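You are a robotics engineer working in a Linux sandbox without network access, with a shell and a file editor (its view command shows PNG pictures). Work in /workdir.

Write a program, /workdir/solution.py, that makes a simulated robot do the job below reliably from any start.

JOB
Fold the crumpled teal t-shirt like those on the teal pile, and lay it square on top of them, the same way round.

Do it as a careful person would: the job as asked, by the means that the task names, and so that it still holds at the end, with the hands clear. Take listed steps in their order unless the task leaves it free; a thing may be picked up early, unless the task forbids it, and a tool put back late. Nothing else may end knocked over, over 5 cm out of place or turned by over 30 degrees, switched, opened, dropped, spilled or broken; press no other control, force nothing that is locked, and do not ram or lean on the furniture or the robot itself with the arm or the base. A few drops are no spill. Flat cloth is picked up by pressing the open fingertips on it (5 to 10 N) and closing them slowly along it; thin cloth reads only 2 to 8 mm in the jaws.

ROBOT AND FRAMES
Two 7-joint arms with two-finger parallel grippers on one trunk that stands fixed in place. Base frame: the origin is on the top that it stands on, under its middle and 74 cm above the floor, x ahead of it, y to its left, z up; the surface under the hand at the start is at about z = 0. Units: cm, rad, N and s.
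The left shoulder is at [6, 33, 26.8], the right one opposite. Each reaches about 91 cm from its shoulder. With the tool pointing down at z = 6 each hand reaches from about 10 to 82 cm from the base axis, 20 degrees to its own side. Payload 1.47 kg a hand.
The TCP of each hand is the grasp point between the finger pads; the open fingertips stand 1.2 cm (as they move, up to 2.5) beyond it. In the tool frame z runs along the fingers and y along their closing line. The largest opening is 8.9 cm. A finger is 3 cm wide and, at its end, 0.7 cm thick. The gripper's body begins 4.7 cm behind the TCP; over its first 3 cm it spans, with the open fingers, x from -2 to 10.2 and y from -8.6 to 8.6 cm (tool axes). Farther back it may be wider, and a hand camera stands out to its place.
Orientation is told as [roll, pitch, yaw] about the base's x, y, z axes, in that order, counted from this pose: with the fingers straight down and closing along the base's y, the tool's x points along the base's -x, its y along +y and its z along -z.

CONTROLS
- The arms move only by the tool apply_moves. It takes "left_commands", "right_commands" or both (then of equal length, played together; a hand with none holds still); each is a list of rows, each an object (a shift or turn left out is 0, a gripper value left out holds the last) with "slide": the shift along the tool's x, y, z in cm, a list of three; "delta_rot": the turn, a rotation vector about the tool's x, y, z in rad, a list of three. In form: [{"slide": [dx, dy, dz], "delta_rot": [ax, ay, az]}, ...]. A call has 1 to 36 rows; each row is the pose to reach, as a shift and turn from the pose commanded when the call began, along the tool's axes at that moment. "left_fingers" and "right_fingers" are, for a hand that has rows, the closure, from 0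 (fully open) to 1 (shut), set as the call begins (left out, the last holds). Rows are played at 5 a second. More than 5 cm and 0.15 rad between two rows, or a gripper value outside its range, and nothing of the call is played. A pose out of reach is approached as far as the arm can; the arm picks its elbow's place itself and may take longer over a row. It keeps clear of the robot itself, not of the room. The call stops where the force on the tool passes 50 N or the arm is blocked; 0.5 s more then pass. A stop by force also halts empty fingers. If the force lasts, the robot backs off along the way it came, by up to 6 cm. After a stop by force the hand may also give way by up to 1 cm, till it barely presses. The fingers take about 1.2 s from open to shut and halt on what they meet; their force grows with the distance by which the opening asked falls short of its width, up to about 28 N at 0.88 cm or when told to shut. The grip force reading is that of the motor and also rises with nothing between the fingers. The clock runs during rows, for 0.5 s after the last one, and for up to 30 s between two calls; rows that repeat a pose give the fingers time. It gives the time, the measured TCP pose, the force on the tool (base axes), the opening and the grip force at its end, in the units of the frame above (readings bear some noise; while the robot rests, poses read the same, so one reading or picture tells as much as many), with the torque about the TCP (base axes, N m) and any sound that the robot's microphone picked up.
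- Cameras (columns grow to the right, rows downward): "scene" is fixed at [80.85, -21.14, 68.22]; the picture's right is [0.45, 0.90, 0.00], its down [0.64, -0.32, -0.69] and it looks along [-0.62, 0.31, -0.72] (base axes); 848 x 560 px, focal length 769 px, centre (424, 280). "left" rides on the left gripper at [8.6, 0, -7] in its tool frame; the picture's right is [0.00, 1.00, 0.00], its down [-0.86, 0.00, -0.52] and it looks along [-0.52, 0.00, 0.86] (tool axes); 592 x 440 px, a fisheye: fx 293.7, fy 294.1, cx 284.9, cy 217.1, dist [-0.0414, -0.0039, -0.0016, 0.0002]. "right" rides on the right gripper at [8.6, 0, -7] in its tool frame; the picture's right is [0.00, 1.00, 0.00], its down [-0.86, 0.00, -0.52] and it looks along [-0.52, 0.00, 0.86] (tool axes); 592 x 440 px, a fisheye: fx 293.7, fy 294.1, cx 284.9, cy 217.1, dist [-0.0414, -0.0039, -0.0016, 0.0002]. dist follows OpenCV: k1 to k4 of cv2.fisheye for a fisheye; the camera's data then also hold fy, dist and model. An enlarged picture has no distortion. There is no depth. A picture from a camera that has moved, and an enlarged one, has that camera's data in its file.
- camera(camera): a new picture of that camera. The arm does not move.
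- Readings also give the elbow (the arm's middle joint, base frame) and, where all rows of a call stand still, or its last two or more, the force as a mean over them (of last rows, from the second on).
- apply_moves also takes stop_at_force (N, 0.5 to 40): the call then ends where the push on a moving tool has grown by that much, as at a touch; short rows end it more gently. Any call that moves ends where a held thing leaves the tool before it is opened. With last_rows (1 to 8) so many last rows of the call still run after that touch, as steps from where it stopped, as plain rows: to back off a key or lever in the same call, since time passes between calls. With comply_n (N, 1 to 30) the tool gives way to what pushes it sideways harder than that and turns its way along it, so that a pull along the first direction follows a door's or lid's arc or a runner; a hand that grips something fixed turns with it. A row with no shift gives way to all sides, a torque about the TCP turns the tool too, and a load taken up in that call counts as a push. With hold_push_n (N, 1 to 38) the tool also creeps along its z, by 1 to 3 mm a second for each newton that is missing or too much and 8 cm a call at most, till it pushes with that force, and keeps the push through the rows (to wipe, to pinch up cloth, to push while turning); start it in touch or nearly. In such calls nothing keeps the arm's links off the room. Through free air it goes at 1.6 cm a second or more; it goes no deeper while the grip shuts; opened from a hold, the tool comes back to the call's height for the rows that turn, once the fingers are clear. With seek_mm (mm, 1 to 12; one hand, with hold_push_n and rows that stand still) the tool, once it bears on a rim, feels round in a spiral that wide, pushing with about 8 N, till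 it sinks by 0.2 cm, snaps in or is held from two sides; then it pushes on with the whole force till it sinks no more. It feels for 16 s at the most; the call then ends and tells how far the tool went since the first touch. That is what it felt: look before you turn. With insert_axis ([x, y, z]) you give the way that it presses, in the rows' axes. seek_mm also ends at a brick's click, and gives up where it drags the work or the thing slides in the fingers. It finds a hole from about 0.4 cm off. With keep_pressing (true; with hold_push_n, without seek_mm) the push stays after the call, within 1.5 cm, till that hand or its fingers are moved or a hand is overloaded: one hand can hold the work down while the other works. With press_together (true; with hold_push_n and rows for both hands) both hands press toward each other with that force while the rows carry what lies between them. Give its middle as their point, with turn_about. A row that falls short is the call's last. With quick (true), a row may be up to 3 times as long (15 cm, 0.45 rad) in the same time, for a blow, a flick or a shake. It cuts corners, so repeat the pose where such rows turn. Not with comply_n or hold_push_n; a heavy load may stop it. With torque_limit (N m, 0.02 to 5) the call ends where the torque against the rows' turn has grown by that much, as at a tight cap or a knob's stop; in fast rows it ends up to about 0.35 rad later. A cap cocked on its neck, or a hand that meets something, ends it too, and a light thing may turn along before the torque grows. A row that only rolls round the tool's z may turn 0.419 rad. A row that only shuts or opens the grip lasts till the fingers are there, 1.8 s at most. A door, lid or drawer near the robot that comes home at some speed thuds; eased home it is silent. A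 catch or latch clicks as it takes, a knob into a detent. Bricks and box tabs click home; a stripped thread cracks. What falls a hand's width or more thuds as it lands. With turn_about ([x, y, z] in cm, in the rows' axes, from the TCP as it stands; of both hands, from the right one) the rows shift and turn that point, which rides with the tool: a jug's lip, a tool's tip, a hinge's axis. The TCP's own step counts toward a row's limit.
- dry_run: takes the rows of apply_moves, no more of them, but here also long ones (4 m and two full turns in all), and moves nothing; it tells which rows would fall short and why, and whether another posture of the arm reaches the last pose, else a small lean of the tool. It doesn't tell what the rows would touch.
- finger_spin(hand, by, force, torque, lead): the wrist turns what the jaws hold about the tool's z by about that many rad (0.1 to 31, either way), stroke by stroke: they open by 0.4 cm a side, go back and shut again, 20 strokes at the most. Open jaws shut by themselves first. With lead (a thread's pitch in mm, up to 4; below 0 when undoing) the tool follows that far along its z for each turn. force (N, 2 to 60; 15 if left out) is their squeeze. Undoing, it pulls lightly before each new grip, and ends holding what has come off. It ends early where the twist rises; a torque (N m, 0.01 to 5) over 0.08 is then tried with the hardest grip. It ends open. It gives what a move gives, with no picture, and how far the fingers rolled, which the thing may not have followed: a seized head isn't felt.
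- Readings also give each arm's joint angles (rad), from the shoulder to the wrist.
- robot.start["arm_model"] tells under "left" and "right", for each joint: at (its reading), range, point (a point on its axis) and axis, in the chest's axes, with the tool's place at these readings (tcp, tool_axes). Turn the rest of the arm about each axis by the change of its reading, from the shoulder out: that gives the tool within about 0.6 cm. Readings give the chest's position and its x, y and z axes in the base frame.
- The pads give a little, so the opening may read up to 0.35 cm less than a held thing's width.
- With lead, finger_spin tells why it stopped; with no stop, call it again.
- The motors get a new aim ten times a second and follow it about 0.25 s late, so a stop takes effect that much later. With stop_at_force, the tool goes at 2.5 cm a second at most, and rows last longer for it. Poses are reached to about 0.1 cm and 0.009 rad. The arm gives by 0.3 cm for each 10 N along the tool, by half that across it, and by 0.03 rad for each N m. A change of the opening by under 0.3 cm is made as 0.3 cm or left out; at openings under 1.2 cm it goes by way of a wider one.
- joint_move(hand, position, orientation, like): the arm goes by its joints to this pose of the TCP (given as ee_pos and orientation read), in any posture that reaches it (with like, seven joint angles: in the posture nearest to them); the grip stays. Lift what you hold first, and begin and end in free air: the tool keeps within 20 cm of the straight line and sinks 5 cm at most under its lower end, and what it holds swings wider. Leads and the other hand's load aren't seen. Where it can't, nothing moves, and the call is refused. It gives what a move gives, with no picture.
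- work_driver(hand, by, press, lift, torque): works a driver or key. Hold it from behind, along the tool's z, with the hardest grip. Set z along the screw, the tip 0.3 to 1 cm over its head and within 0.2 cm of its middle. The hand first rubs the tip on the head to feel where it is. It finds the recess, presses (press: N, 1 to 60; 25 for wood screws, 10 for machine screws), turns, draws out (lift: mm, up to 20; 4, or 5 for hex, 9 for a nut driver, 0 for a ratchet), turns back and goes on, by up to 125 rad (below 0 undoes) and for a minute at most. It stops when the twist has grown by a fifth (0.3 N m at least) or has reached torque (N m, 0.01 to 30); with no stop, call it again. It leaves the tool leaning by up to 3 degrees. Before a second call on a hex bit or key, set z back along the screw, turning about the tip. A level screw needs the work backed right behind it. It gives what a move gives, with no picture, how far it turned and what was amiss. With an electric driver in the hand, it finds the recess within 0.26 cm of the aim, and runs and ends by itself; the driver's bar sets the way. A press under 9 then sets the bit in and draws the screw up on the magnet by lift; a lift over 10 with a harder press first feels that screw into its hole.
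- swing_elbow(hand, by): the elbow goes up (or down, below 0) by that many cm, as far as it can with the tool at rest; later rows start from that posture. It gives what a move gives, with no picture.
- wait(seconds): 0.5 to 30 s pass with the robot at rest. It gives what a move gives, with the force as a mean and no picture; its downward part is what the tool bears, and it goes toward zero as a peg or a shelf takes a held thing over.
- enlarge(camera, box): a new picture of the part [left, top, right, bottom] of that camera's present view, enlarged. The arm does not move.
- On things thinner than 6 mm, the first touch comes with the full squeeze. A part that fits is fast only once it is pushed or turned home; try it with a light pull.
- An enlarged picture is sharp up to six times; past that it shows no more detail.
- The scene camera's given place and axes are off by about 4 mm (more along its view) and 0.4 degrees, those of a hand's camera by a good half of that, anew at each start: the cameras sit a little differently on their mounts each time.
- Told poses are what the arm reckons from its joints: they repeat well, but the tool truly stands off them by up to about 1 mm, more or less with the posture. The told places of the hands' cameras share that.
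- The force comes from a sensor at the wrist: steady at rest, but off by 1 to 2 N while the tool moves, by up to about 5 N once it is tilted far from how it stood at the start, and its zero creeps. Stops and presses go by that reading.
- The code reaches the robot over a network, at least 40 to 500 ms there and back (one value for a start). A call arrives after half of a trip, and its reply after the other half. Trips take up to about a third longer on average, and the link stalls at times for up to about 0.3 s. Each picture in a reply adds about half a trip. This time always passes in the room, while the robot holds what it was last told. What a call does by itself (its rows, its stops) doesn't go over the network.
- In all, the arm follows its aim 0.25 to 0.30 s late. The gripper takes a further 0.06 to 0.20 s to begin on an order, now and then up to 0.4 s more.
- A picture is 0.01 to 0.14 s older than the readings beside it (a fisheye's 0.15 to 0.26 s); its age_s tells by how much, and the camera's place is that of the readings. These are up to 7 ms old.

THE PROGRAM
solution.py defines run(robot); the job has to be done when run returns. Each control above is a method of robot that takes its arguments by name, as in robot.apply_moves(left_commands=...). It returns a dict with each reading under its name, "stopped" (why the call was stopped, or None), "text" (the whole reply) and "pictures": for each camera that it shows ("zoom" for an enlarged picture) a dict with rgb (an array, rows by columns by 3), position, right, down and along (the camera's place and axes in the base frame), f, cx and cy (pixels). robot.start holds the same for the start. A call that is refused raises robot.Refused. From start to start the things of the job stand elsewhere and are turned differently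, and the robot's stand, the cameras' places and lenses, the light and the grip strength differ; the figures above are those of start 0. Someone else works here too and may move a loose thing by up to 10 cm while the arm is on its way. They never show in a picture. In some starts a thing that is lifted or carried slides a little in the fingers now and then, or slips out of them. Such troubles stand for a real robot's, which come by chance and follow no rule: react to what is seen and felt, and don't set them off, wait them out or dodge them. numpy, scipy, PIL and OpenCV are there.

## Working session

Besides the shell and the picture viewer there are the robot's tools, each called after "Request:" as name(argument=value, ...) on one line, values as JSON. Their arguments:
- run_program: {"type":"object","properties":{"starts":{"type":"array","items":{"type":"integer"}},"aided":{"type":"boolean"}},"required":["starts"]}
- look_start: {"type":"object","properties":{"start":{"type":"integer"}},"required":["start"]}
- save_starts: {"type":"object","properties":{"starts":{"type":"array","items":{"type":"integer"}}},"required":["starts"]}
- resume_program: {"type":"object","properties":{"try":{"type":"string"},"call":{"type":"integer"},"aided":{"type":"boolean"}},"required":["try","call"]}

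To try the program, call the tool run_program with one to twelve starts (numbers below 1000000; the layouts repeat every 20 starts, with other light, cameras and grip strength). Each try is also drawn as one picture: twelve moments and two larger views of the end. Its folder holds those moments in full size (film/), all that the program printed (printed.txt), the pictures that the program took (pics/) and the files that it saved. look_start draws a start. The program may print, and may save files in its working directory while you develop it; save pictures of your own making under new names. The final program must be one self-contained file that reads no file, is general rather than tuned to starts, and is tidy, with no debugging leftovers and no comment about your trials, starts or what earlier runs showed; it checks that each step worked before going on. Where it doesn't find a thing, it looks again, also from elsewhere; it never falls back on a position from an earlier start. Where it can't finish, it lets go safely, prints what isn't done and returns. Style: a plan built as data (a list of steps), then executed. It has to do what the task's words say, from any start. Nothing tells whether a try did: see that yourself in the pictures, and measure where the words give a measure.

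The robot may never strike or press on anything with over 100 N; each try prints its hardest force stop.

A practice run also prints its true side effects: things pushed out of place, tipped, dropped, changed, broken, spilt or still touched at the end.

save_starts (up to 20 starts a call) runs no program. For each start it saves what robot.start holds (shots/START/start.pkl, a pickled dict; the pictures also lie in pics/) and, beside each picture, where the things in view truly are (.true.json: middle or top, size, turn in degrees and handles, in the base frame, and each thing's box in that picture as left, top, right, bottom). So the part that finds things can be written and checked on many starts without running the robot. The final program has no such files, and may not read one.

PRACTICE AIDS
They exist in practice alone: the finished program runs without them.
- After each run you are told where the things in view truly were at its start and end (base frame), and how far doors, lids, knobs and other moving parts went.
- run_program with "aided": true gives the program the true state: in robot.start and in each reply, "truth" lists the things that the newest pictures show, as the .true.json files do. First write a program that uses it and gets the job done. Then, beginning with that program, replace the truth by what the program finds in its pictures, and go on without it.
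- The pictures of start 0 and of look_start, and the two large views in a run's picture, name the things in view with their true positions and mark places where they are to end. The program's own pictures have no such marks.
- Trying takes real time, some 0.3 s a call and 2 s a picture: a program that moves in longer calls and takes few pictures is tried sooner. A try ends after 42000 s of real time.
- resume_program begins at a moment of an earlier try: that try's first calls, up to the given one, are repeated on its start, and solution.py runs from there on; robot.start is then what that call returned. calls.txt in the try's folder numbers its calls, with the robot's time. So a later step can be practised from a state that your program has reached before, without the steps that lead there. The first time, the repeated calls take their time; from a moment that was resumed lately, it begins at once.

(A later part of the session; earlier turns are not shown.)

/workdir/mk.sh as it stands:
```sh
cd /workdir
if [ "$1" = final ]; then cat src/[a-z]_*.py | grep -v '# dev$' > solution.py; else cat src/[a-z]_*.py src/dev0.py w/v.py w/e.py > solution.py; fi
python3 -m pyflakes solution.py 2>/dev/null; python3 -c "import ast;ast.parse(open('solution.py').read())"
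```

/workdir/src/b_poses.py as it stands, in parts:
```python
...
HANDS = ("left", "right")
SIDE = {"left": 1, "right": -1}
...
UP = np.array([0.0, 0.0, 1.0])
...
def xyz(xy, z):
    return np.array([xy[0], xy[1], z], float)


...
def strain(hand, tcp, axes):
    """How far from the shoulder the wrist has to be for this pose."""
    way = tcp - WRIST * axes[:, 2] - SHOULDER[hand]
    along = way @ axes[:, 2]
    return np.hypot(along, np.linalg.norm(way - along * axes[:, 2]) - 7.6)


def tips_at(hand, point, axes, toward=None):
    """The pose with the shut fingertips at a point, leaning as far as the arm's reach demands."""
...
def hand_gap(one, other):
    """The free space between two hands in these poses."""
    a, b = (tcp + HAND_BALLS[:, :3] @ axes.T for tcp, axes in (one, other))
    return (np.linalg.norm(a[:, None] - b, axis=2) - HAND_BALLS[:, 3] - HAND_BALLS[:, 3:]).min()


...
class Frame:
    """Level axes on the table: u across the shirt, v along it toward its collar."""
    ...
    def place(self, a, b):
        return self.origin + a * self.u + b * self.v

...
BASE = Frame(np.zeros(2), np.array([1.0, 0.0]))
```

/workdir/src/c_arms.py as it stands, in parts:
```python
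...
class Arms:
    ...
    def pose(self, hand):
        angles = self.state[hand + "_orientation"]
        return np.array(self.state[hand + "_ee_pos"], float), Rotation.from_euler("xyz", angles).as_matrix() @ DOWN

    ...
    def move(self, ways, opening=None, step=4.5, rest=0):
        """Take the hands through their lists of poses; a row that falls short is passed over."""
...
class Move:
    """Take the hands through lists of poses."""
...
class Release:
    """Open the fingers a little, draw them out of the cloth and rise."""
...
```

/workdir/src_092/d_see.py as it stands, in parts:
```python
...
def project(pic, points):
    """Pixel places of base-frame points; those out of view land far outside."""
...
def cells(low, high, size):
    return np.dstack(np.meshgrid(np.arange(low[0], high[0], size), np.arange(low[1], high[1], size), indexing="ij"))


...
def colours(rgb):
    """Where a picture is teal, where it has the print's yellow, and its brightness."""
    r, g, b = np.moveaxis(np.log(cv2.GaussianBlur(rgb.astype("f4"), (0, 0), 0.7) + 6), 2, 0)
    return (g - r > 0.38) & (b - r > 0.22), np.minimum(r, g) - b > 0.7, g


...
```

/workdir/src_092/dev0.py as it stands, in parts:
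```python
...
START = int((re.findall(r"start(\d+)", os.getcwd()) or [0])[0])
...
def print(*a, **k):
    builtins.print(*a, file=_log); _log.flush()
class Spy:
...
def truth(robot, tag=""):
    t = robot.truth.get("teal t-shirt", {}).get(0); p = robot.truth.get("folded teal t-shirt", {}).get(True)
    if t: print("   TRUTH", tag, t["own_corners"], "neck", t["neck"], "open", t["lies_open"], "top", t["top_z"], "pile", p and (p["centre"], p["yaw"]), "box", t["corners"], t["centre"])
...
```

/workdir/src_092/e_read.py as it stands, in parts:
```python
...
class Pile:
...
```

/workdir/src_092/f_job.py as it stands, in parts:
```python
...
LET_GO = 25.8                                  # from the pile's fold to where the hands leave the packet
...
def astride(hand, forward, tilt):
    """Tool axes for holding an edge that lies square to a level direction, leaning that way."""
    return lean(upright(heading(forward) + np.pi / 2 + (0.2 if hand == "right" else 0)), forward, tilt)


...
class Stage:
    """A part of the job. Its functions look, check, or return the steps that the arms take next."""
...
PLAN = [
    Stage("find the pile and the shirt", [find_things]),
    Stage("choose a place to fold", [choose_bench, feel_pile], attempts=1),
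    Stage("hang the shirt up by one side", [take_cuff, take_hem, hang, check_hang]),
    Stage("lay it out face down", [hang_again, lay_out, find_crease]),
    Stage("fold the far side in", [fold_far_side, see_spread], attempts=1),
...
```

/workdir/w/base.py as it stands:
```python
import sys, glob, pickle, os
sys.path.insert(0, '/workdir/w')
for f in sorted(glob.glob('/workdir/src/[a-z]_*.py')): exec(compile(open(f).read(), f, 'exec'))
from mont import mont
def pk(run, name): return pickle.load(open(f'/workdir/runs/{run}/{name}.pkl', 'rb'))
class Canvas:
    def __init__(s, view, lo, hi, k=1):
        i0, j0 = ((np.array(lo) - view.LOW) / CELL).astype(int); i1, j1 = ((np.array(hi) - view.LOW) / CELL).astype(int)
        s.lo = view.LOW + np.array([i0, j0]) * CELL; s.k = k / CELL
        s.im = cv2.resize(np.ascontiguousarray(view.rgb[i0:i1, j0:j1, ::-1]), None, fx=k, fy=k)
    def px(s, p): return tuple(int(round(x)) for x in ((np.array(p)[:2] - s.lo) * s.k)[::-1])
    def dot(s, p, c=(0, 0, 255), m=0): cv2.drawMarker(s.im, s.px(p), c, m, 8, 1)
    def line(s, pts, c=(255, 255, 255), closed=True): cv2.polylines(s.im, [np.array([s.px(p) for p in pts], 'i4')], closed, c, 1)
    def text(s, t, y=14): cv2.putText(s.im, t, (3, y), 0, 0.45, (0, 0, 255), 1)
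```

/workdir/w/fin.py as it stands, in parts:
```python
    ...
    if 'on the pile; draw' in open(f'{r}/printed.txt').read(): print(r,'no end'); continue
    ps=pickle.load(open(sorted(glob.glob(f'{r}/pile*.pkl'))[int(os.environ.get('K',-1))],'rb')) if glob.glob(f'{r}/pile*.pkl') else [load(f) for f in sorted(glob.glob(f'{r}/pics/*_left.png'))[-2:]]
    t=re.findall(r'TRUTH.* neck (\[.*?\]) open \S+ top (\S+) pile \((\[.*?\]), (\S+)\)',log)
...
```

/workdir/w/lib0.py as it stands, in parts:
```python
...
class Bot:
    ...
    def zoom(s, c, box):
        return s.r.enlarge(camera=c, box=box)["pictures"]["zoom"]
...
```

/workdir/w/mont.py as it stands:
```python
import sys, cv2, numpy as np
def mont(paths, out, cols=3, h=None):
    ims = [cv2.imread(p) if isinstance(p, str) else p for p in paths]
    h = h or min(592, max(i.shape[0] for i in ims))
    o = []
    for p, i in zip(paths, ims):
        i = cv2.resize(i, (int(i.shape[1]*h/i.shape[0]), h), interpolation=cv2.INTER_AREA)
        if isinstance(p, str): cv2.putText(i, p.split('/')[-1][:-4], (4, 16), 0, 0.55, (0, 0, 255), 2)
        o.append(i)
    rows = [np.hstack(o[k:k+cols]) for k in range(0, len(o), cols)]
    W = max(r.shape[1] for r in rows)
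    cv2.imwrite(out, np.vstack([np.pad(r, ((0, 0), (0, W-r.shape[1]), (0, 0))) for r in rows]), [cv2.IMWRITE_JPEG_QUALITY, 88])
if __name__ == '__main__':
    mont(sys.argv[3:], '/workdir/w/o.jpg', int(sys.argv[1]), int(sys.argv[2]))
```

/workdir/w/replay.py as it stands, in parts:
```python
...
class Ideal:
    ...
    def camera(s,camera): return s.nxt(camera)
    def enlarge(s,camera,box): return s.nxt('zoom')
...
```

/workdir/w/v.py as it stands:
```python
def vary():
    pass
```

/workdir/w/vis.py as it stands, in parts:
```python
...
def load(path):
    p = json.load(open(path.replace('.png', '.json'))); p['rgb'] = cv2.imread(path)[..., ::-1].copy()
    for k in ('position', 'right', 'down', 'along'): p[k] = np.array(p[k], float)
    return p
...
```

```bash
cd /workdir; for r in 047_start172 048_start172 049_start122 050_start122 051_start172 053_start199 055_start219 056_start200 057_start200 058_start219; do echo "== $r"; awk '/^def (lay_down_packet|lay_on_pile|put_on_pile)/{f=1} f&&/^def (see_packet|draw_sh|check_sq)|^# -----/{f=0} f' runs/$r/solution.py | grep -vE '^\s*$|"""' | tail -12 | cut -c1-200; awk '/^def vary/{f=1} f' runs/$r/solution.py | grep -vE 'LAY|def say|SAY|real_run|set_printopt|def run|job.pile = Pile|def resume\(' | head -14 | cut -c1-200; done | head -210
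```

```text
== 047_start172
def lay_down_packet(job):
    u, drop, stop, tilt, low, wide = job.pile.frame.u, P["drop"], P["stop"], P["tilt"], P["low"], P["open"]
    out = over_pile(job, [(P["turn"], drop + 3, 0.4)])
    start = {hand: [(tcp - xyz(P["run"] * u, 0), axes)] for hand, [(tcp, axes)] in out.items()}
    swing = {hand: [(tcp - sink * UP, axes) for sink in (0, 4.5, 9)] for hand, [(tcp, axes)] in out.items()}
    return [Move(start, rest=8), Move(swing, step=4.8), Peek(),
            Move(over_pile(job, [(stop - 17, 16.5, 0.3), (stop - 10, 11, 0.3), (stop - 4, 6.5, tilt), (stop, 3, tilt)]), step=3), Peek(),
            Release(opening=2, draw=False),
            Move(over_pile(job, [(stop + wide / 2 - 1, low + 0.8, -0.1)]), wide, step=0.7, rest=1), Peek(),
            Move(over_pile(job, [(stop + wide / 2 + P["stroke"], low + 0.3, -0.15), (stop + wide / 2 + P["stroke"] + 1, low + 2, -0.15)]), step=1),
            Move(over_pile(job, [(stop + wide / 2 + P["stroke"], 10, -0.1), (stop, 20, 0)]))]
def vary():
    P["push"] = (3, 5)[START % 2]
@dataclass
class Shake:
    way: np.ndarray
    def do(self, arms):
        beats = [1, 1, 0, 0] * 3 + [0] * 8
        arms.play({hand: [(arms.pose(hand)[0] + beat * self.way, arms.pose(hand)[1]) for beat in beats] for hand in HANDS}, quick=True)
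def shakes(job):
    up = {hand: [(job.arms.pose(hand)[0] + 9 * UP, job.arms.pose(hand)[1])] for hand in HANDS}
    class T:
        def do(s, arms): arms.robot.camera(camera="scene"); truth(arms.robot, "shake")
    return [Move(up, rest=5), T(), Shake(10 * UP), T(), Shake(np.array([-8., 0, 0])), T(), Shake(np.array([0, -10., 0])), T()]
    PLAN[:] = [("", [shakes])] + PLAN[2:4]
== 048_start172
def lay_down_packet(job):
    u, drop, stop, tilt, low, wide = job.pile.frame.u, P["drop"], P["stop"], P["tilt"], P["low"], P["open"]
    out = over_pile(job, [(P["turn"], drop + 3, 0.4)])
    start = {hand: [(tcp - xyz(P["run"] * u, 0), axes)] for hand, [(tcp, axes)] in out.items()}
    swing = {hand: [(tcp - sink * UP, axes) for sink in (0, 4.5, 9)] for hand, [(tcp, axes)] in out.items()}
    return [Move(start, rest=8), Move(swing, step=4.8), Peek(),
            Move(over_pile(job, [(stop - 17, 16.5, 0.3), (stop - 10, 11, 0.3), (stop - 4, 6.5, tilt), (stop, 3, tilt)]), step=3), Peek(),
            Release(opening=2, draw=False),
            Move(over_pile(job, [(stop + wide / 2 - 1, low + 0.8, -0.1)]), wide, step=0.7, rest=1), Peek(),
            Move(over_pile(job, [(stop + wide / 2 + P["stroke"], low + 0.3, -0.15), (stop + wide / 2 + P["stroke"] + 1, low + 2, -0.15)]), step=1),
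            Move(over_pile(job, [(stop + wide / 2 + P["stroke"], 10, -0.1), (stop, 20, 0)]))]
def vary():
    P["push"] = (3, 5)[START % 2]
    PLAN[:] = [("", [check_folded_side])] + PLAN[4:6]
    job.bench.origin[0] = 42.9
    robot = Spy(robot); job = Job(robot); vary()
    plan = survey
    try:
        if robot.start["t"] > 1:
            resume(job)
        for name, parts in PLAN:
            for job.attempt in range(P.pop("first", 0), 3):
                try:
                    for plan in parts:
                        print("==", plan.__name__); job.arms.run(plan(job) or [])
== 049_start122
def lay_down_packet(job):
    u, drop, stop, tilt, low, wide = job.pile.frame.u, P["drop"], P["stop"], P["tilt"], P["low"], P["open"]
    out = over_pile(job, [(P["turn"], drop + 3, 0.4)])
    start = {hand: [(tcp - xyz(P["run"] * u, 0), axes)] for hand, [(tcp, axes)] in out.items()}
    swing = {hand: [(tcp - sink * UP, axes) for sink in (0, 4.5, 9)] for hand, [(tcp, axes)] in out.items()}
    return [Move(start, rest=8), Move(swing, step=4.8), Peek(),
            Move(over_pile(job, [(stop - 17, 16.5, 0.3), (stop - 10, 11, 0.3), (stop - 4, 6.5, tilt), (stop, 3, tilt)]), step=3), Peek(),
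            Release(opening=2, draw=False),
            Move(over_pile(job, [(stop + wide / 2 - 1, low + 0.8, -0.1)]), wide, step=0.7, rest=1), Peek(),
            Move(over_pile(job, [(stop + wide / 2 + P["stroke"], low + 0.3, -0.15), (stop + wide / 2 + P["stroke"] + 1, low + 2, -0.15)]), step=1),
            Move(over_pile(job, [(stop + wide / 2 + P["stroke"], 10, -0.1), (stop, 20, 0)]))]
def vary():
    P["push"] = (3, 5)[START % 2]
    PLAN[:] = [("", [check_folded_side])] + PLAN[4:6]
    job.bench.origin[0] = 42.9
    robot = Spy(robot); job = Job(robot); vary()
    plan = survey
    try:
        if robot.start["t"] > 1:
            resume(job)
        for name, parts in PLAN:
            for job.attempt in range(P.pop("first", 0), 3):
                try:
                    for plan in parts:
                        print("==", plan.__name__); job.arms.run(plan(job) or [])
== 050_start122
def lay_down_packet(job):
    u, drop, stop, tilt, low, wide = job.pile.frame.u, P["drop"], P["stop"], P["tilt"], P["low"], P["open"]
    out = over_pile(job, [(P["turn"], drop + 3, 0.4)])
    start = {hand: [(tcp - xyz(P["run"] * u, 0), axes)] for hand, [(tcp, axes)] in out.items()}
    swing = {hand: [(tcp - sink * UP, axes) for sink in (0, 4.5, 9)] for hand, [(tcp, axes)] in out.items()}
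    return [Move(start, rest=8), Move(swing, step=4.8), Peek(),
            Move(over_pile(job, [(stop - 17, 16.5, 0.3), (stop - 10, 11, 0.3), (stop - 4, 6.5, tilt), (stop, 3, tilt)]), step=3), Peek(),
            Release(opening=2, draw=False),
            Move(over_pile(job, [(stop + wide / 2 - 1, low + 0.8, -0.1)]), wide, step=0.7, rest=1), Peek(),
            Move(over_pile(job, [(stop + wide / 2 + P["stroke"], low + 0.3, -0.15), (stop + wide / 2 + P["stroke"] + 1, low + 2, -0.15)]), step=1),
            Move(over_pile(job, [(stop + wide / 2 + P["stroke"], 10, -0.1), (stop, 20, 0)]))]
def vary():
    P["push"] = (3, 5)[START % 2]
    PLAN[:] = [("", [check_folded_side])] + PLAN[4:6]
    job.bench.origin[0] = 42.9
    robot = Spy(robot); job = Job(robot); vary()
    plan = survey
    try:
        if robot.start["t"] > 1:
            resume(job)
        for name, parts in PLAN:
            for job.attempt in range(P.pop("first", 0), 3):
                try:
                    for plan in parts:
                        print("==", plan.__name__); job.arms.run(plan(job) or [])
== 051_start172
def lay_down_packet(job):
    u, drop, stop, tilt, low, wide = job.pile.frame.u, P["drop"], P["stop"], P["tilt"], P["low"], P["open"]
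    out = over_pile(job, [(P["turn"], drop + 3, 0.4)])
    start = {hand: [(tcp - xyz(P["run"] * u, 0), axes)] for hand, [(tcp, axes)] in out.items()}
    swing = {hand: [(tcp - sink * UP, axes) for sink in (0, 4.5, 9)] for hand, [(tcp, axes)] in out.items()}
    return [Move(start, rest=8), Move(swing, step=4.8), Peek(),
            Move(over_pile(job, [(stop - 17, 16.5, 0.3), (stop - 10, 11, 0.3), (stop - 4, 6.5, tilt), (stop, 3, tilt)]), step=3), Peek(),
            Release(opening=2, draw=False),
            Move(over_pile(job, [(stop + wide / 2 - 1, low + 0.8, -0.1)]), wide, step=0.7, rest=1), Peek(),
            Move(over_pile(job, [(stop + wide / 2 + P["stroke"], low + 0.3, -0.15), (stop + wide / 2 + P["stroke"] + 1, low + 2, -0.15)]), step=1),
            Move(over_pile(job, [(stop + wide / 2 + P["stroke"], 10, -0.1), (stop, 20, 0)]))]
def vary():
    P["push"] = (3, 5)[START % 2]
    PLAN[:] = [("", [check_folded_side])] + PLAN[4:6]
    job.bench.origin[0] = 42.9
    robot = Spy(robot); job = Job(robot); vary()
    plan = survey
    try:
        if robot.start["t"] > 1:
            resume(job)
        for name, parts in PLAN:
            for job.attempt in range(P.pop("first", 0), 3):
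                try:
                    for plan in parts:
                        print("==", plan.__name__); job.arms.run(plan(job) or [])
== 053_start199
    start = {hand: [(tcp - xyz(P["run"] * u, 0), axes)] for hand, [(tcp, axes)] in out.items()}
    swing = {hand: [(tcp - sink * UP, axes) for sink in (0, 4.5, 9)] for hand, [(tcp, axes)] in out.items()}
    return [Move(start, rest=8), Move(swing, step=4.8), Peek(),
            Move(over_pile(job, [(stop - 17, 16.5, 0.3), (stop - 10, 11, 0.3), (stop - 4, 6.5, tilt), (stop, 3, tilt)]), step=3), Peek(),
            Release(opening=4.5), Peek()]
def smooth_shoulders(job):
    pile, steps = job.pile, []
    frame = pile.frame
    for a, b, clear in P["sweeps"]:
        pins = {hand: (frame.place(pile.length / 2 - P["stop"] + a, SIDE[hand] * b), astride(hand, frame.u, 0)) for hand in HANDS}
        steps += [Smooth(pins, -frame.u, pile.top + 2.8, clear), Peek()]
    return steps
def vary():
    P["push"] = 5
    if START % 2: P["deep"] = 9.2; P["stop"] = 28
def resume2(job):
    PLAN[:] = [Stage("x", [check_strip])] + PLAN[8:]; job.width = 28; job.flat = None; P["scene"] = True; P["deep"] = 10.2; P["stop"] = 27
    resume2(job)
== 055_start219
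    start = {hand: [(tcp - xyz(P["run"] * u, 0), axes)] for hand, [(tcp, axes)] in out.items()}
    swing = {hand: [(tcp - sink * UP, axes) for sink in (0, 4.5, 9)] for hand, [(tcp, axes)] in out.items()}
    return [Move(start, rest=8), Move(swing, step=4.8), Peek(),
            Move(over_pile(job, [(stop - 17, 16.5, 0.3), (stop - 10, 11, 0.3), (stop - 4, 6.5, tilt), (stop, 3, tilt)]), step=3), Peek(),
            Release(opening=4.5), Peek()]
def smooth_shoulders(job):
    pile, steps = job.pile, []
    frame = pile.frame
    for a, b, clear in P["sweeps"]:
        pins = {hand: (frame.place(pile.length / 2 - P["stop"] + a, SIDE[hand] * b), astride(hand, frame.u, 0)) for hand in HANDS}
        steps += [Smooth(pins, -frame.u, pile.top + 2.8, clear), Peek()]
    return steps
def vary():
    P["push"] = 4
def resume2(job):
    PLAN[:] = [Stage("x", [lay_down_packet], attempts=1)] + PLAN[10:]; job.height = 3.9; P["scene"] = False; P["stop"] = 25
    resume2(job)
== 056_start200
    start = {hand: [(tcp - xyz(P["run"] * u, 0), axes)] for hand, [(tcp, axes)] in out.items()}
    swing = {hand: [(tcp - sink * UP, axes) for sink in (0, 4.5, 9)] for hand, [(tcp, axes)] in out.items()}
    return [Move(start, rest=8), Move(swing, step=4.8), Peek(),
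            Move(over_pile(job, [(stop - 17, 16.5, 0.3), (stop - 10, 11, 0.3), (stop - 4, 6.5, tilt), (stop, 3, tilt)]), step=3), Peek(),
            Release(opening=4.5), Peek()]
def smooth_shoulders(job):
    pile, steps = job.pile, []
    frame = pile.frame
    for a, b, clear in P["sweeps"]:
        pins = {hand: (frame.place(pile.length / 2 - P["stop"] + a, SIDE[hand] * b), astride(hand, frame.u, 0)) for hand in HANDS}
        steps += [Smooth(pins, -frame.u, pile.top + 2.8, clear), Peek()]
    return steps
def vary():
    P["push"] = 4
def resume2(job):
    PLAN[:] = [Stage("x", [lay_down_packet, see_packet], attempts=1)] + PLAN[11:]; job.height = 3.9; P["scene"] = False; P["stop"] = 24.5
    resume2(job)
== 057_start200
    start = {hand: [(tcp - xyz(P["run"] * u, 0), axes)] for hand, [(tcp, axes)] in out.items()}
    swing = {hand: [(tcp - sink * UP, axes) for sink in (0, 4.5, 9)] for hand, [(tcp, axes)] in out.items()}
    return [Move(start, rest=8), Move(swing, step=4.8), Peek(),
            Move(over_pile(job, [(stop - 17, 16.5, 0.3), (stop - 10, 11, 0.3), (stop - 4, 6.5, tilt), (stop, 3, tilt)]), step=3), Peek(),
            Release(opening=4.5), Peek()]
def smooth_shoulders(job):
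    pile, steps = job.pile, []
    frame = pile.frame
    for a, b, clear in P["sweeps"]:
        pins = {hand: (frame.place(pile.length / 2 - P["stop"] + a, SIDE[hand] * b), astride(hand, frame.u, 0)) for hand in HANDS}
        steps += [Smooth(pins, -frame.u, pile.top + 2.8, clear), Peek()]
    return steps
def vary():
    P["push"] = 4
def resume2(job):
    PLAN[:] = [Stage("x", [lay_down_packet, see_packet], attempts=1)] + PLAN[11:]; job.height = 3.9; P["scene"] = False; P["stop"] = 24.5
    resume2(job)
== 058_start219
            Move(over_pile(job, [(stop - 17, 16.5, 0.3), (stop - 10, 11, 0.3), (stop - 4, 6.5, tilt), (stop, 3, tilt)]), step=3), Peek(),
            Release(opening=6), Peek()]
def smooth_shoulders(job):
    if not job.packet.rolled(job.height):
        return []
    label, u = job.packet.label, job.pile.frame.u
```

```bash
cd /workdir; cat > w/zs.py <<'E'
import sys,glob,cv2
sys.path.insert(0,'/workdir/w')
from mont import mont
import os
ims=[]
for r in sys.argv[1:]:
    for f in sorted(glob.glob(r+'/pics/*zoom.png')):
        im=cv2.imread(f); cv2.putText(im,r[5:]+' '+os.path.basename(f)[:3],(5,25),0,0.8,(0,0,255),2); ims.append(im)
mont(ims,'/workdir/w/o.jpg',int(os.environ.get('N',4)),int(os.environ.get('H',290)))
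E
python3 w/zs.py runs/083_start266 runs/084_start266 runs/085_start266
```

```text
(no output)
```

View /workdir/w/o.jpg

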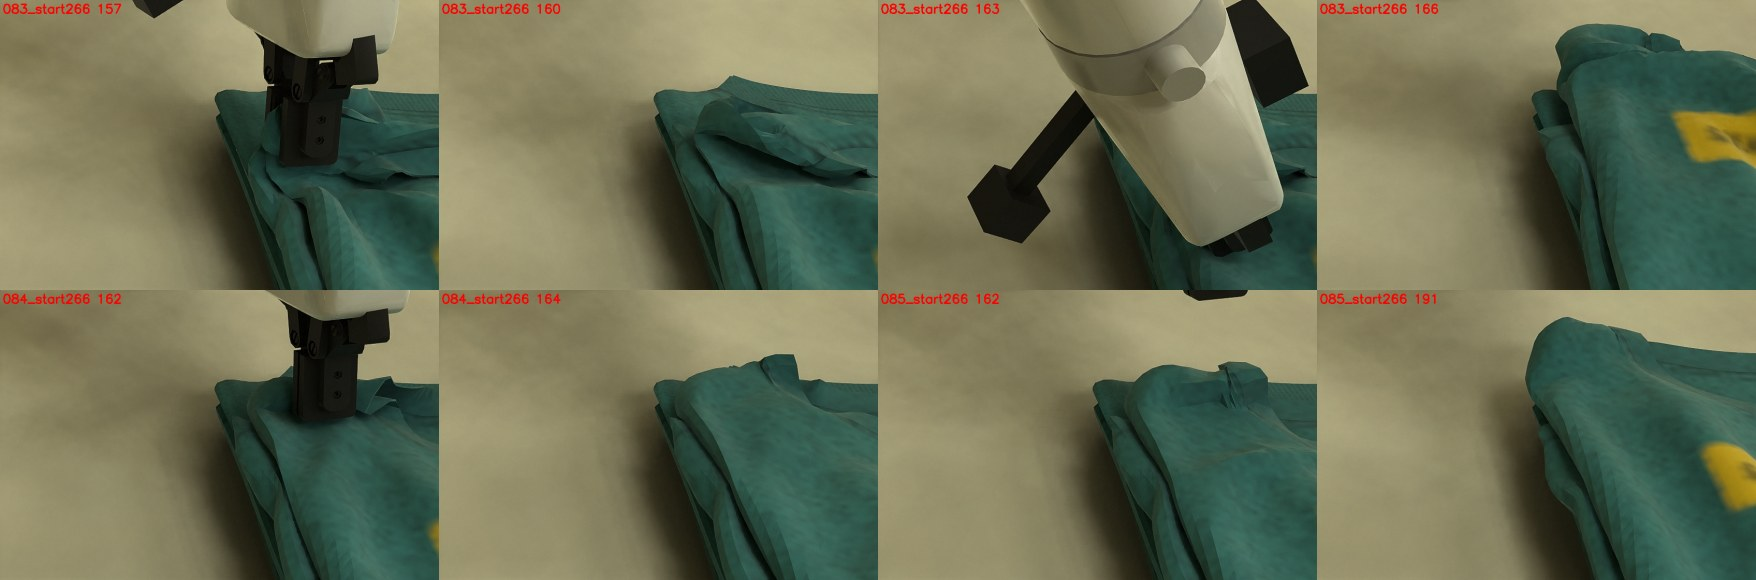

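```bash
cd /workdir; cp w/e.py w/e_plain.py; cat > w/e.py <<'E'
class Shot:
    def do(self, arms):
        pic = getattr(arms, "sc", None) or arms.robot.camera(camera="scene")["pictures"]["scene"]
        arms.sc = pic
        u, v = project(pic, xyz(CENTRE + (-8, 0), 6))
        u = min(u, 848 - 125)
        arms.robot.enlarge(camera="scene", box=np.clip([u - 125, v - 90, u + 125, v + 90], 0, [848, 560] * 2).astype(int).tolist())
        truth(arms.robot, "shot")
shot = lambda job: [Shot()]
def stroke(job, b=8, tilt=0.2, path=((6.5, 8), (6, 2.6), (0, 2.1), (-6, 1.8), (-6, 9))):
    frame = Frame(job.pile.frame.place(job.pile.length / 2 - LET_GO, 0), job.pile.frame.u)
    ways = {hand: [tips_at(hand, xyz(frame.place(a, side * b), job.height + h), astride(hand, frame.u, tilt)) for a, h in path] for hand, side in SIDE.items()}
    return [Move({h: w[:1] for h, w in ways.items()}, 0, rest=1), Move({h: w[1:] for h, w in ways.items()}, step=2)]
LAY = {1: (42, 35), 4: (47, 50), 7: (47, 35), 8: (42, 50), 16: (42, 50), 19: (42, 50), 11: (42, 45), 12: (37, 45), 18: (47, 50)}
def resume(job):
    global CENTRE
    c = np.array(LAY.get(START % 20, (47, 45)), float); CENTRE = c
    job.pile = Pile(Frame(c + (0.4, 0), BASE.u), 35.3, 28.2, 3.5, Frame(c + (0.8, 0), BASE.u)); job.bench = Frame(np.array([min(43.5, c[0] + 6), min(c[1] - 19.4, 26)]), BASE.u)
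    job.arms.holding = set(HANDS); job.height = 3.71
real_run = run
def run(robot):
    np.set_printoptions(precision=2, suppress=True, legacy="1.25")
    if robot.start["t"] > 1:
        PLAN[:] = [Stage("x", [resume] + PARTS, attempts=1)] + PLAN[len(PLAN) - LAST:]
    real_run(Spy(robot))
PARTS, LAST = [shot, tip_collar_back, shot, stroke, shot, see_packet, follow_pile], 1
E
sh mk.sh
cat > w/t1.py <<'E'
exec(open('/workdir/w/base.py').read())
for c in [(42,35),(47,50),(47,35),(42,50),(42,45),(37,45),(47,45)]:
  for b in (10.5,9,8):
    out=[]
    frame=Frame(np.array(c,float)+(0.4+17.65-25.2,0),BASE.u)
    for a,h in ((6.5, 8), (6, 2.6), (3,2.3),(0, 2.1), (-6, 1.8)):
        ps=[tips_at(hand, xyz(frame.place(a, side * b), 3.7 + h), astride(hand, frame.u, 0.2)) for hand,side in SIDE.items()]
        out.append('g%.1f s%.1f t%.2f/%.2f'%(hand_gap(*ps),strain('right',*ps[1]),np.arccos(-ps[1][1][2,2]),ps[1][1][2,1]))
    print(c,b,' | '.join(out))
E
python3 w/t1.py
```

```text
(42, 35) 10.5 g5.4 s58.3 t0.20/-0.19 | g5.4 s57.3 t0.20/-0.19 | g5.4 s56.0 t0.20/-0.19 | g5.4 s54.8 t0.20/-0.19 | g5.8 s52.7 t0.20/-0.19
(42, 35) 9 g2.5 s59.6 t0.20/-0.19 | g2.5 s58.6 t0.20/-0.19 | g2.5 s57.3 t0.20/-0.19 | g2.5 s56.1 t0.20/-0.19 | g2.9 s54.2 t0.20/-0.19
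(42, 35) 8 g0.7 s60.5 t0.20/-0.19 | g0.7 s59.5 t0.20/-0.19 | g0.7 s58.2 t0.20/-0.19 | g0.7 s57.1 t0.20/-0.19 | g0.9 s55.1 t0.20/-0.19
(47, 50) 10.5 g9.5 s62.1 t0.60/-0.47 | g9.3 s62.2 t0.58/-0.46 | g8.7 s62.5 t0.50/-0.41 | g8.4 s62.2 t0.46/-0.38 | g7.6 s62.4 t0.36/-0.32
(47, 50) 9 g7.0 s62.3 t0.66/-0.49 | g6.9 s62.5 t0.64/-0.48 | g6.4 s62.3 t0.58/-0.44 | g6.0 s62.3 t0.51/-0.41 | g5.2 s62.4 t0.41/-0.34
(47, 50) 8 g5.6 s62.2 t0.71/-0.52 | g5.4 s62.4 t0.69/-0.51 | g4.8 s62.5 t0.61/-0.46 | g4.4 s62.4 t0.55/-0.42 | g3.6 s62.5 t0.45/-0.36
(47, 35) 10.5 g5.4 s60.7 t0.20/-0.19 | g5.4 s59.7 t0.20/-0.19 | g5.4 s58.2 t0.20/-0.19 | g5.4 s56.8 t0.20/-0.19 | g5.4 s54.4 t0.20/-0.19
(47, 35) 9 g2.5 s62.0 t0.20/-0.19 | g2.5 s61.0 t0.20/-0.19 | g2.5 s59.5 t0.20/-0.19 | g2.5 s58.1 t0.20/-0.19 | g2.5 s55.8 t0.20/-0.19
(47, 35) 8 g0.8 s62.3 t0.21/-0.21 | g0.7 s61.9 t0.20/-0.19 | g0.7 s60.4 t0.20/-0.19 | g0.7 s59.0 t0.20/-0.19 | g0.7 s56.7 t0.20/-0.19
(42, 50) 10.5 g8.8 s62.1 t0.50/-0.40 | g8.6 s62.1 t0.48/-0.39 | g8.1 s62.3 t0.42/-0.35 | g7.8 s62.2 t0.38/-0.33 | g7.1 s62.5 t0.31/-0.28
(42, 50) 9 g6.3 s62.2 t0.55/-0.43 | g6.1 s62.3 t0.53/-0.42 | g5.7 s62.4 t0.47/-0.38 | g5.4 s62.3 t0.43/-0.35 | g4.7 s62.7 t0.34/-0.28
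(42, 50) 8 g4.7 s62.3 t0.59/-0.44 | g4.5 s62.4 t0.57/-0.43 | g4.2 s62.1 t0.53/-0.41 | g3.8 s62.4 t0.47/-0.37 | g3.3 s62.6 t0.37/-0.29
(42, 45) 10.5 g6.9 s62.4 t0.32/-0.30 | g6.8 s62.2 t0.31/-0.29 | g6.5 s62.0 t0.27/-0.26 | g5.9 s62.5 t0.23/-0.23 | g5.4 s62.3 t0.20/-0.19
(42, 45) 9 g4.5 s62.2 t0.38/-0.34 | g4.4 s62.1 t0.36/-0.32 | g3.9 s62.4 t0.30/-0.29 | g3.6 s62.4 t0.27/-0.26 | g3.1 s62.2 t0.23/-0.22
(42, 45) 8 g2.9 s62.2 t0.41/-0.36 | g2.7 s62.0 t0.39/-0.34 | g2.3 s62.3 t0.34/-0.31 | g2.0 s62.3 t0.30/-0.28 | g1.5 s62.1 t0.25/-0.24
(37, 45) 10.5 g6.5 s62.1 t0.27/-0.26 | g6.1 s62.3 t0.24/-0.24 | g5.8 s62.4 t0.22/-0.22 | g5.6 s62.1 t0.21/-0.20 | g5.7 s62.4 t0.06/-0.06
(37, 45) 9 g3.9 s62.4 t0.30/-0.28 | g3.7 s62.2 t0.29/-0.27 | g3.4 s62.3 t0.25/-0.25 | g3.1 s62.5 t0.23/-0.22 | g3.1 s63.6 t0.07/-0.06
(37, 45) 8 g2.3 s62.3 t0.33/-0.30 | g2.2 s62.1 t0.32/-0.29 | g1.8 s62.2 t0.28/-0.27 | g1.5 s62.4 t0.25/-0.24 | g1.6 s63.7 t0.08/-0.08
(47, 45) 10.5 g7.7 s62.1 t0.42/-0.37 | g7.4 s62.4 t0.38/-0.35 | g6.9 s62.5 t0.33/-0.31 | g6.6 s62.2 t0.29/-0.28 | g5.9 s62.1 t0.23/-0.23
(47, 45) 9 g5.1 s62.5 t0.45/-0.39 | g4.9 s62.3 t0.43/-0.38 | g4.5 s62.4 t0.38/-0.34 | g4.2 s62.1 t0.34/-0.31 | g3.6 s62.0 t0.27/-0.26
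(47, 45) 8 g3.5 s62.4 t0.49/-0.41 | g3.3 s62.4 t0.47/-0.40 | g2.9 s62.4 t0.41/-0.36 | g2.6 s62.1 t0.37/-0.33 | g1.8 s62.5 t0.28/-0.27
```

```bash
cd /workdir; sed -i 's/def stroke(job, b=8,/def stroke(job, b=9,/' w/e.py; sh mk.sh
```

```text
(no output)
```

Request:
resume_program(try="092_start354", call=126, aided=true)

```text
start 354: the program crashed; ended at 236 s after 5 calls; force stops 0; side effects: none; picture: runs/093_start354/film.png
truly, at the start (base frame, cm): teal t-shirt middle [45.1, -3.2, 2.0], its own corners (two of the hem, then the upper outer ends) [[56.9, 2.8, 0.2], [52.0, 4.3, 0.2], [52.5, 1.0, 0.5], [46.7, 3.7, 6.8]], the middle of its top edge [49.5, -27.5, 0.8], 26% lying open; folded teal t-shirt middle [47.0, 45.0, 2.9], turned 91.0 degrees
truly, at the end (base frame, cm): teal t-shirt middle [50.5, 45.2, 5.3], its own corners (two of the hem, then the upper outer ends) [[37.0, 39.9, 5.6], [35.0, 54.2, 4.8], [48.7, 45.0, 4.4], [45.4, 48.5, 5.3]], the middle of its top edge [33.6, 46.0, 4.1], 29% lying open; folded teal t-shirt middle [47.0, 45.0, 2.9], turned 91.0 degrees; folded teal t-shirt middle [46.4, 45.7, 0.9], turned 89.0 degrees
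solution.py:140: RuntimeWarning: divide by zero encountered in scalar divide
  count = max(max(np.linalg.norm(shift) / step, np.linalg.norm(spin) / 0.13) for _, _, shift, spin in legs.values())
Traceback (most recent call last):
  File "solution.py", line 1315, in run
    real_run(Spy(robot))
    ~~~~~~~~^^^^^^^^^^^^
  File "solution.py", line 1258, in run
    stage.do(job)
    ~~~~~~~~^^^^^
  File "solution.py", line 1224, in do
    step.do(job.arms)
    ~~~~~~~^^^^^^^^^^
  File "solution.py", line 337, in do
    arms.move(self.ways, step=self.step, rest=self.rest)
    ~~~~~~~~~^^^^^^^^^^^^^^^^^^^^^^^^^^^^^^^^^^^^^^^^^^^
  File "solution.py", line 228, in move
    rows = rows_through({hand: self.pose(hand) for hand in ways}, ways, step)
  File "solution.py", line 141, in rows_through
    for part in np.linspace(0, 1, int(count) + 2)[1:]:
                                  ~~~^^^^^^^
OverflowError: cannot convert float infinity to integer
```

```bash
cd /workdir; grep -E 'TRUTH|==' runs/093_start354/log.txt | cut -c1-200; grep '^#' runs/093_start354/log.txt | cut -c1-260; sed -i 's/return \[Move({h: w\[:1\] for h, w in ways.items()}, 0, rest=1),/return [Approach({h: w[0] for h, w in ways.items()}, 0),/' w/e.py; sh mk.sh; N=2 H=450 python3 w/zs.py runs/093_start354
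```

```text
== resume
== <lambda>
   TRUTH shot [[37.3, 39.9, 6.3], [37.7, 54.7, 9.6], [48.6, 45.0, 4.4], [45.4, 48.5, 5.4]] neck [40.7, 45.0, 8.0] open 0.25 top 10.0 pile ([47.0, 45.0, 2.9], 91.0) box [[37.8, 59.3, 7.7], [39.2, 30.1,
== tip_collar_back
== <lambda>
   TRUTH shot [[37.0, 39.9, 5.6], [35.0, 54.2, 4.8], [48.7, 45.0, 4.4], [45.4, 48.5, 5.3]] neck [33.6, 46.0, 4.1] open 0.29 top 9.1 pile ([47.0, 45.0, 2.9], 91.0) box [[34.9, 59.0, 7.9], [34.8, 30.6, 
== stroke
#3 t=233 apply 38.4,56.8,8.8 o-0.35,0.00,1.57 F-0.4,-0.2,-0.2 w4.95 g0 j-2.4,1.7,1.7,2.6,-1.6,1.4,-1.4 e-12,57,24 | 38.4,33.3,8.8 o-0.37,0.04,1.76 F-0.1,-0.2,0.5 w4.95 g0 j1.5,1.1,-0.5,1.0,0.1,1.0,2.6 e12,-6,37
#4 t=236 apply 31.3,55.6,15.2 o0.00,0.00,1.57 F-0.1,0.1,-0.1 w4.95 g0 j-2.3,1.5,2.0,2.5,-1.2,1.7,-1.4 e-10,58,32 | 31.1,34.3,15.1 o-0.07,-0.09,1.78 F0.1,0.0,0.0 w4.95 g0 j1.4,0.9,-0.3,0.9,0.3,1.2,2.5 e13,-7,40
```

View /workdir/w/o.jpg

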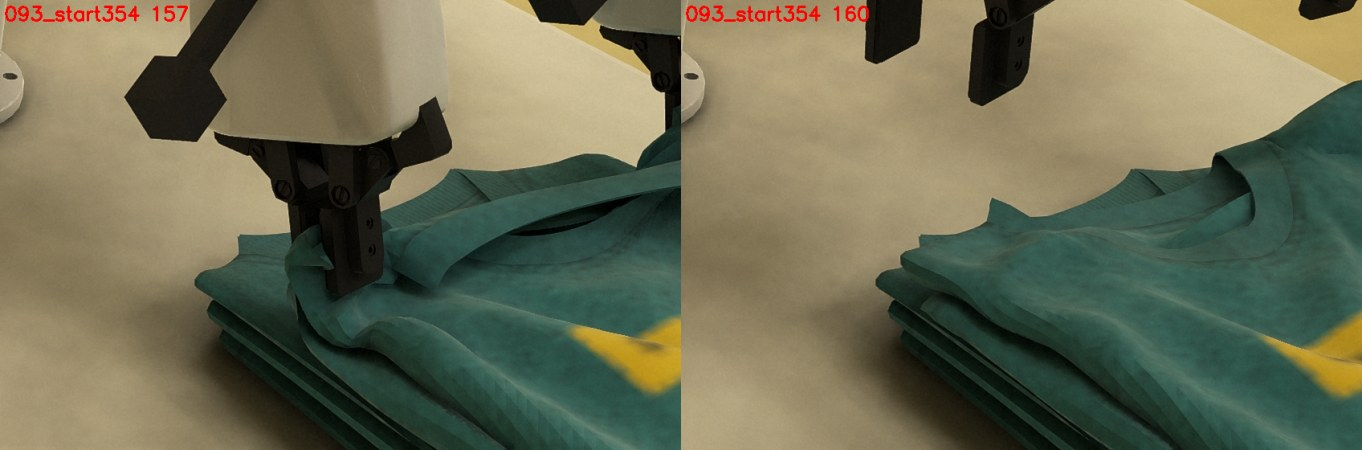

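```bash
cd /workdir; sed -i '$d' w/e.py; cat >> w/e.py <<'E'
PARTS, LAST = [lambda job: [Release(opening=6)], shot, stroke, shot, see_packet], 0
E
sh mk.sh
```

```text
(no output)
```

Request:
resume_program(try="092_start354", call=126, aided=true)

```text
start 354: the program crashed; ended at 254 s after 15 calls; force stops 0; side effects: none; picture: runs/094_start354/film.png
truly, at the start (base frame, cm): teal t-shirt middle [45.1, -3.2, 2.0], its own corners (two of the hem, then the upper outer ends) [[56.9, 2.8, 0.2], [52.0, 4.3, 0.2], [52.5, 1.0, 0.5], [46.7, 3.7, 6.8]], the middle of its top edge [49.5, -27.5, 0.8], 26% lying open; folded teal t-shirt middle [47.0, 45.0, 2.9], turned 91.0 degrees
truly, at the end (base frame, cm): teal t-shirt middle [45.4, 45.9, 5.2], its own corners (two of the hem, then the upper outer ends) [[35.6, 39.8, 4.8], [34.9, 54.6, 4.2], [40.6, 47.5, 4.5], [39.3, 49.0, 5.6]], the middle of its top edge [32.7, 50.7, 4.3], 28% lying open; folded teal t-shirt middle [47.0, 45.0, 2.9], turned 91.0 degrees; folded teal t-shirt middle [46.4, 45.7, 0.9], turned 89.0 degrees
Traceback (most recent call last):
  File "solution.py", line 1315, in run
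    real_run(Spy(robot))
    ~~~~~~~~^^^^^^^^^^^^
  File "solution.py", line 1258, in run
    stage.do(job)
    ~~~~~~~~^^^^^
  File "solution.py", line 1223, in do
    for step in part(job) or []:
                ~~~~^^^^^
  File "solution.py", line 1170, in see_packet
    tell_packet(job)  # dev
    ^^^^^^^^^^^
NameError: name 'tell_packet' is not defined. Did you mean: 'see_packet'?
```

```bash
cd /workdir; cat > w/ex.py <<'E'
"""ex.py runs: shots + top views of an experiment"""
exec(open('/workdir/w/base.py').read())
from vis import load
import re
ims=[]
for r in sys.argv[1:]:
    c=np.array({1:(42,35),4:(47,50),7:(47,35),8:(42,50),16:(42,50),19:(42,50),11:(42,45),12:(37,45),18:(47,50)}.get(int(r.split('start')[1])%20,(47,45)),float)
    for l in open(r+'/log.txt'):
        m=re.search(r'TRUTH (\S+) (\[.*?\]\]) neck (\[.*?\]) open \S+ top (\S+) pile \((\[.*?\]), (\S+)\) box (\[.*\]\])',l)
        if m:
            co,neck,top,pc,yaw,box=map(eval,m.groups()[1:]); co=np.array(co); box=np.array(box)[:,:2]-c
            print(r[5:],m[1],'hem',(co[:2,:2]-c).round(1).tolist(),'neck',(np.array(neck)-(*c,0)).round(1),'top',top,'pile',(pc[:2]-c).round(1),'box',box.min(0).round(1),box.max(0).round(1))
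        elif l.startswith(('label','SAY','dragged')): print('    ',l.strip()[:120])
    for f in sorted(glob.glob(r+'/pics/*zoom.png')):
        im=cv2.imread(f); im=cv2.resize(np.clip(im*1.4,0,255).astype('u1'),(400,300),interpolation=cv2.INTER_AREA); cv2.putText(im,r[5:]+' '+os.path.basename(f)[:3],(5,14),0,0.5,(0,0,255),1); ims.append(im)
    for f in sorted(glob.glob(r+'/pile*.pkl')):
        ps=pickle.load(open(f,'rb')); g=cells((-23,-19),(23,19),0.125); xy=c+g
        Z=np.interp(g[...,0],[-17,-10,0,17],[4.6,5.5,5.8,6.0])
        L=[cv2.remap(p['rgb'],*project(p,np.dstack([xy,Z])),cv2.INTER_CUBIC) for p in ps]
        im=np.where(g[...,:1]<0,L[0],L[-1]); teal=colours(im)[0]
        im=np.ascontiguousarray(np.clip(im*(np.array([65,145,130])/np.median(im[teal],0)),0,255).astype('u1')[...,::-1])
        for e,col in ((0,(255,255,255)),(2.5,(0,0,255))):
            cv2.rectangle(im,(int((19-14-e)*8),int((23-17.2-e)*8)),(int((19+14+e)*8),int((23+17.8+e)*8)),col,1)
        ims.append(im)
mont(ims,'/workdir/w/o.jpg',int(os.environ.get('N',4)),300)
E
python3 w/ex.py runs/094_start354
```

```text
094_start354 shot hem [[-9.9, -5.1], [-11.5, 9.6]] neck [-9.3  3.1 12.8] top 20.4 pile [0. 0.] box [-11.3 -14.4] [18.  15.3]
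094_start354 shot hem [[-11.4, -5.1], [-12.1, 9.5]] neck [-12.9   2.3   5.5] top 14.5 pile [0. 0.] box [-18.  -13.8] [13.3 14.2]
```

View /workdir/w/o.jpg

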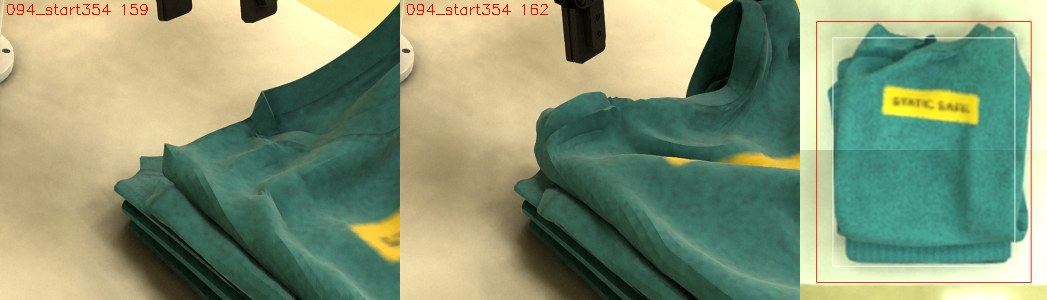

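```bash
cd /workdir; cat w/v.py | head -3; grep -n "real_run" w/e_plain.py | head -1; sed '/^real_run = run/,$d' w/e_plain.py > w/e_head.py; sed -i '$d' w/e.py; cat w/e_head.py w/e.py > w/e_res.py; cp w/e_res.py w/e.py; cat >> w/e.py <<'E'
def cams(job):
    for h in HANDS: job.arms.robot.enlarge(camera=h, box=[130, 170, 440, 400])
    truth(job.arms.robot, "cams")
def up(dz, opening=None):
    def f(job):
        a = job.arms; a.move({h: [(a.pose(h)[0] + dz * UP, a.pose(h)[1])] for h in HANDS}, opening, step=2, rest=2)
    return f
def lshot(job):
    arms = job.arms; pic = getattr(arms, "sc", None) or arms.robot.camera(camera="scene")["pictures"]["scene"]; arms.sc = pic
    arms.robot.enlarge(camera="scene", box=[608, 20, 848, 200])
PARTS, LAST = [cams, lambda job: [Release(opening=5, rise=False)], cams, up(5), cams, up(0.1, 8.9), cams], 0
E
sh mk.sh
```

```text
def vary():
    pass
11:real_run = run
```

Request:
resume_program(try="092_start354", call=126, aided=true)

```text
start 354: the program ran to its end; ended at 239 s after 11 calls; force stops 0; side effects: shirt is still touched; picture: runs/095_start354/film.png
truly, at the start (base frame, cm): teal t-shirt middle [45.1, -3.2, 2.0], its own corners (two of the hem, then the upper outer ends) [[56.9, 2.8, 0.2], [52.0, 4.3, 0.2], [52.5, 1.0, 0.5], [46.7, 3.7, 6.8]], the middle of its top edge [49.5, -27.5, 0.8], 26% lying open; folded teal t-shirt middle [47.0, 45.0, 2.9], turned 91.0 degrees
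truly, at the end (base frame, cm): teal t-shirt middle [50.9, 45.3, 5.6], its own corners (two of the hem, then the upper outer ends) [[37.2, 39.9, 6.0], [35.5, 54.6, 5.9], [48.7, 45.0, 4.4], [45.4, 48.6, 5.3]], the middle of its top edge [42.6, 45.5, 10.3], 26% lying open; folded teal t-shirt middle [47.0, 45.0, 2.9], turned 91.0 degrees; folded teal t-shirt middle [46.4, 45.7, 0.9], turned 89.0 degrees
```

```bash
cd /workdir; python3 w/ex.py runs/095_start354
```

```text
095_start354 cams hem [[-9.7, -5.1], [-9.3, 9.7]] neck [-6.3  0.   8. ] top 10.0 pile [0. 0.] box [ -9.2 -14.9] [18.  15.3]
095_start354 cams hem [[-9.8, -5.0], [-11.1, 9.8]] neck [-5.7  0.6  7. ] top 9.6 pile [0. 0.] box [-10.8 -13.4] [18.  15.3]
095_start354 cams hem [[-9.8, -5.1], [-11.5, 9.6]] neck [-5.4  0.4  8.8] top 13.4 pile [0. 0.] box [-11.2 -13.6] [18.  15.3]
095_start354 cams hem [[-9.8, -5.1], [-11.5, 9.6]] neck [-4.4  0.5 10.3] top 15.1 pile [0. 0.] box [-11.1 -14.5] [18.  15.3]
```

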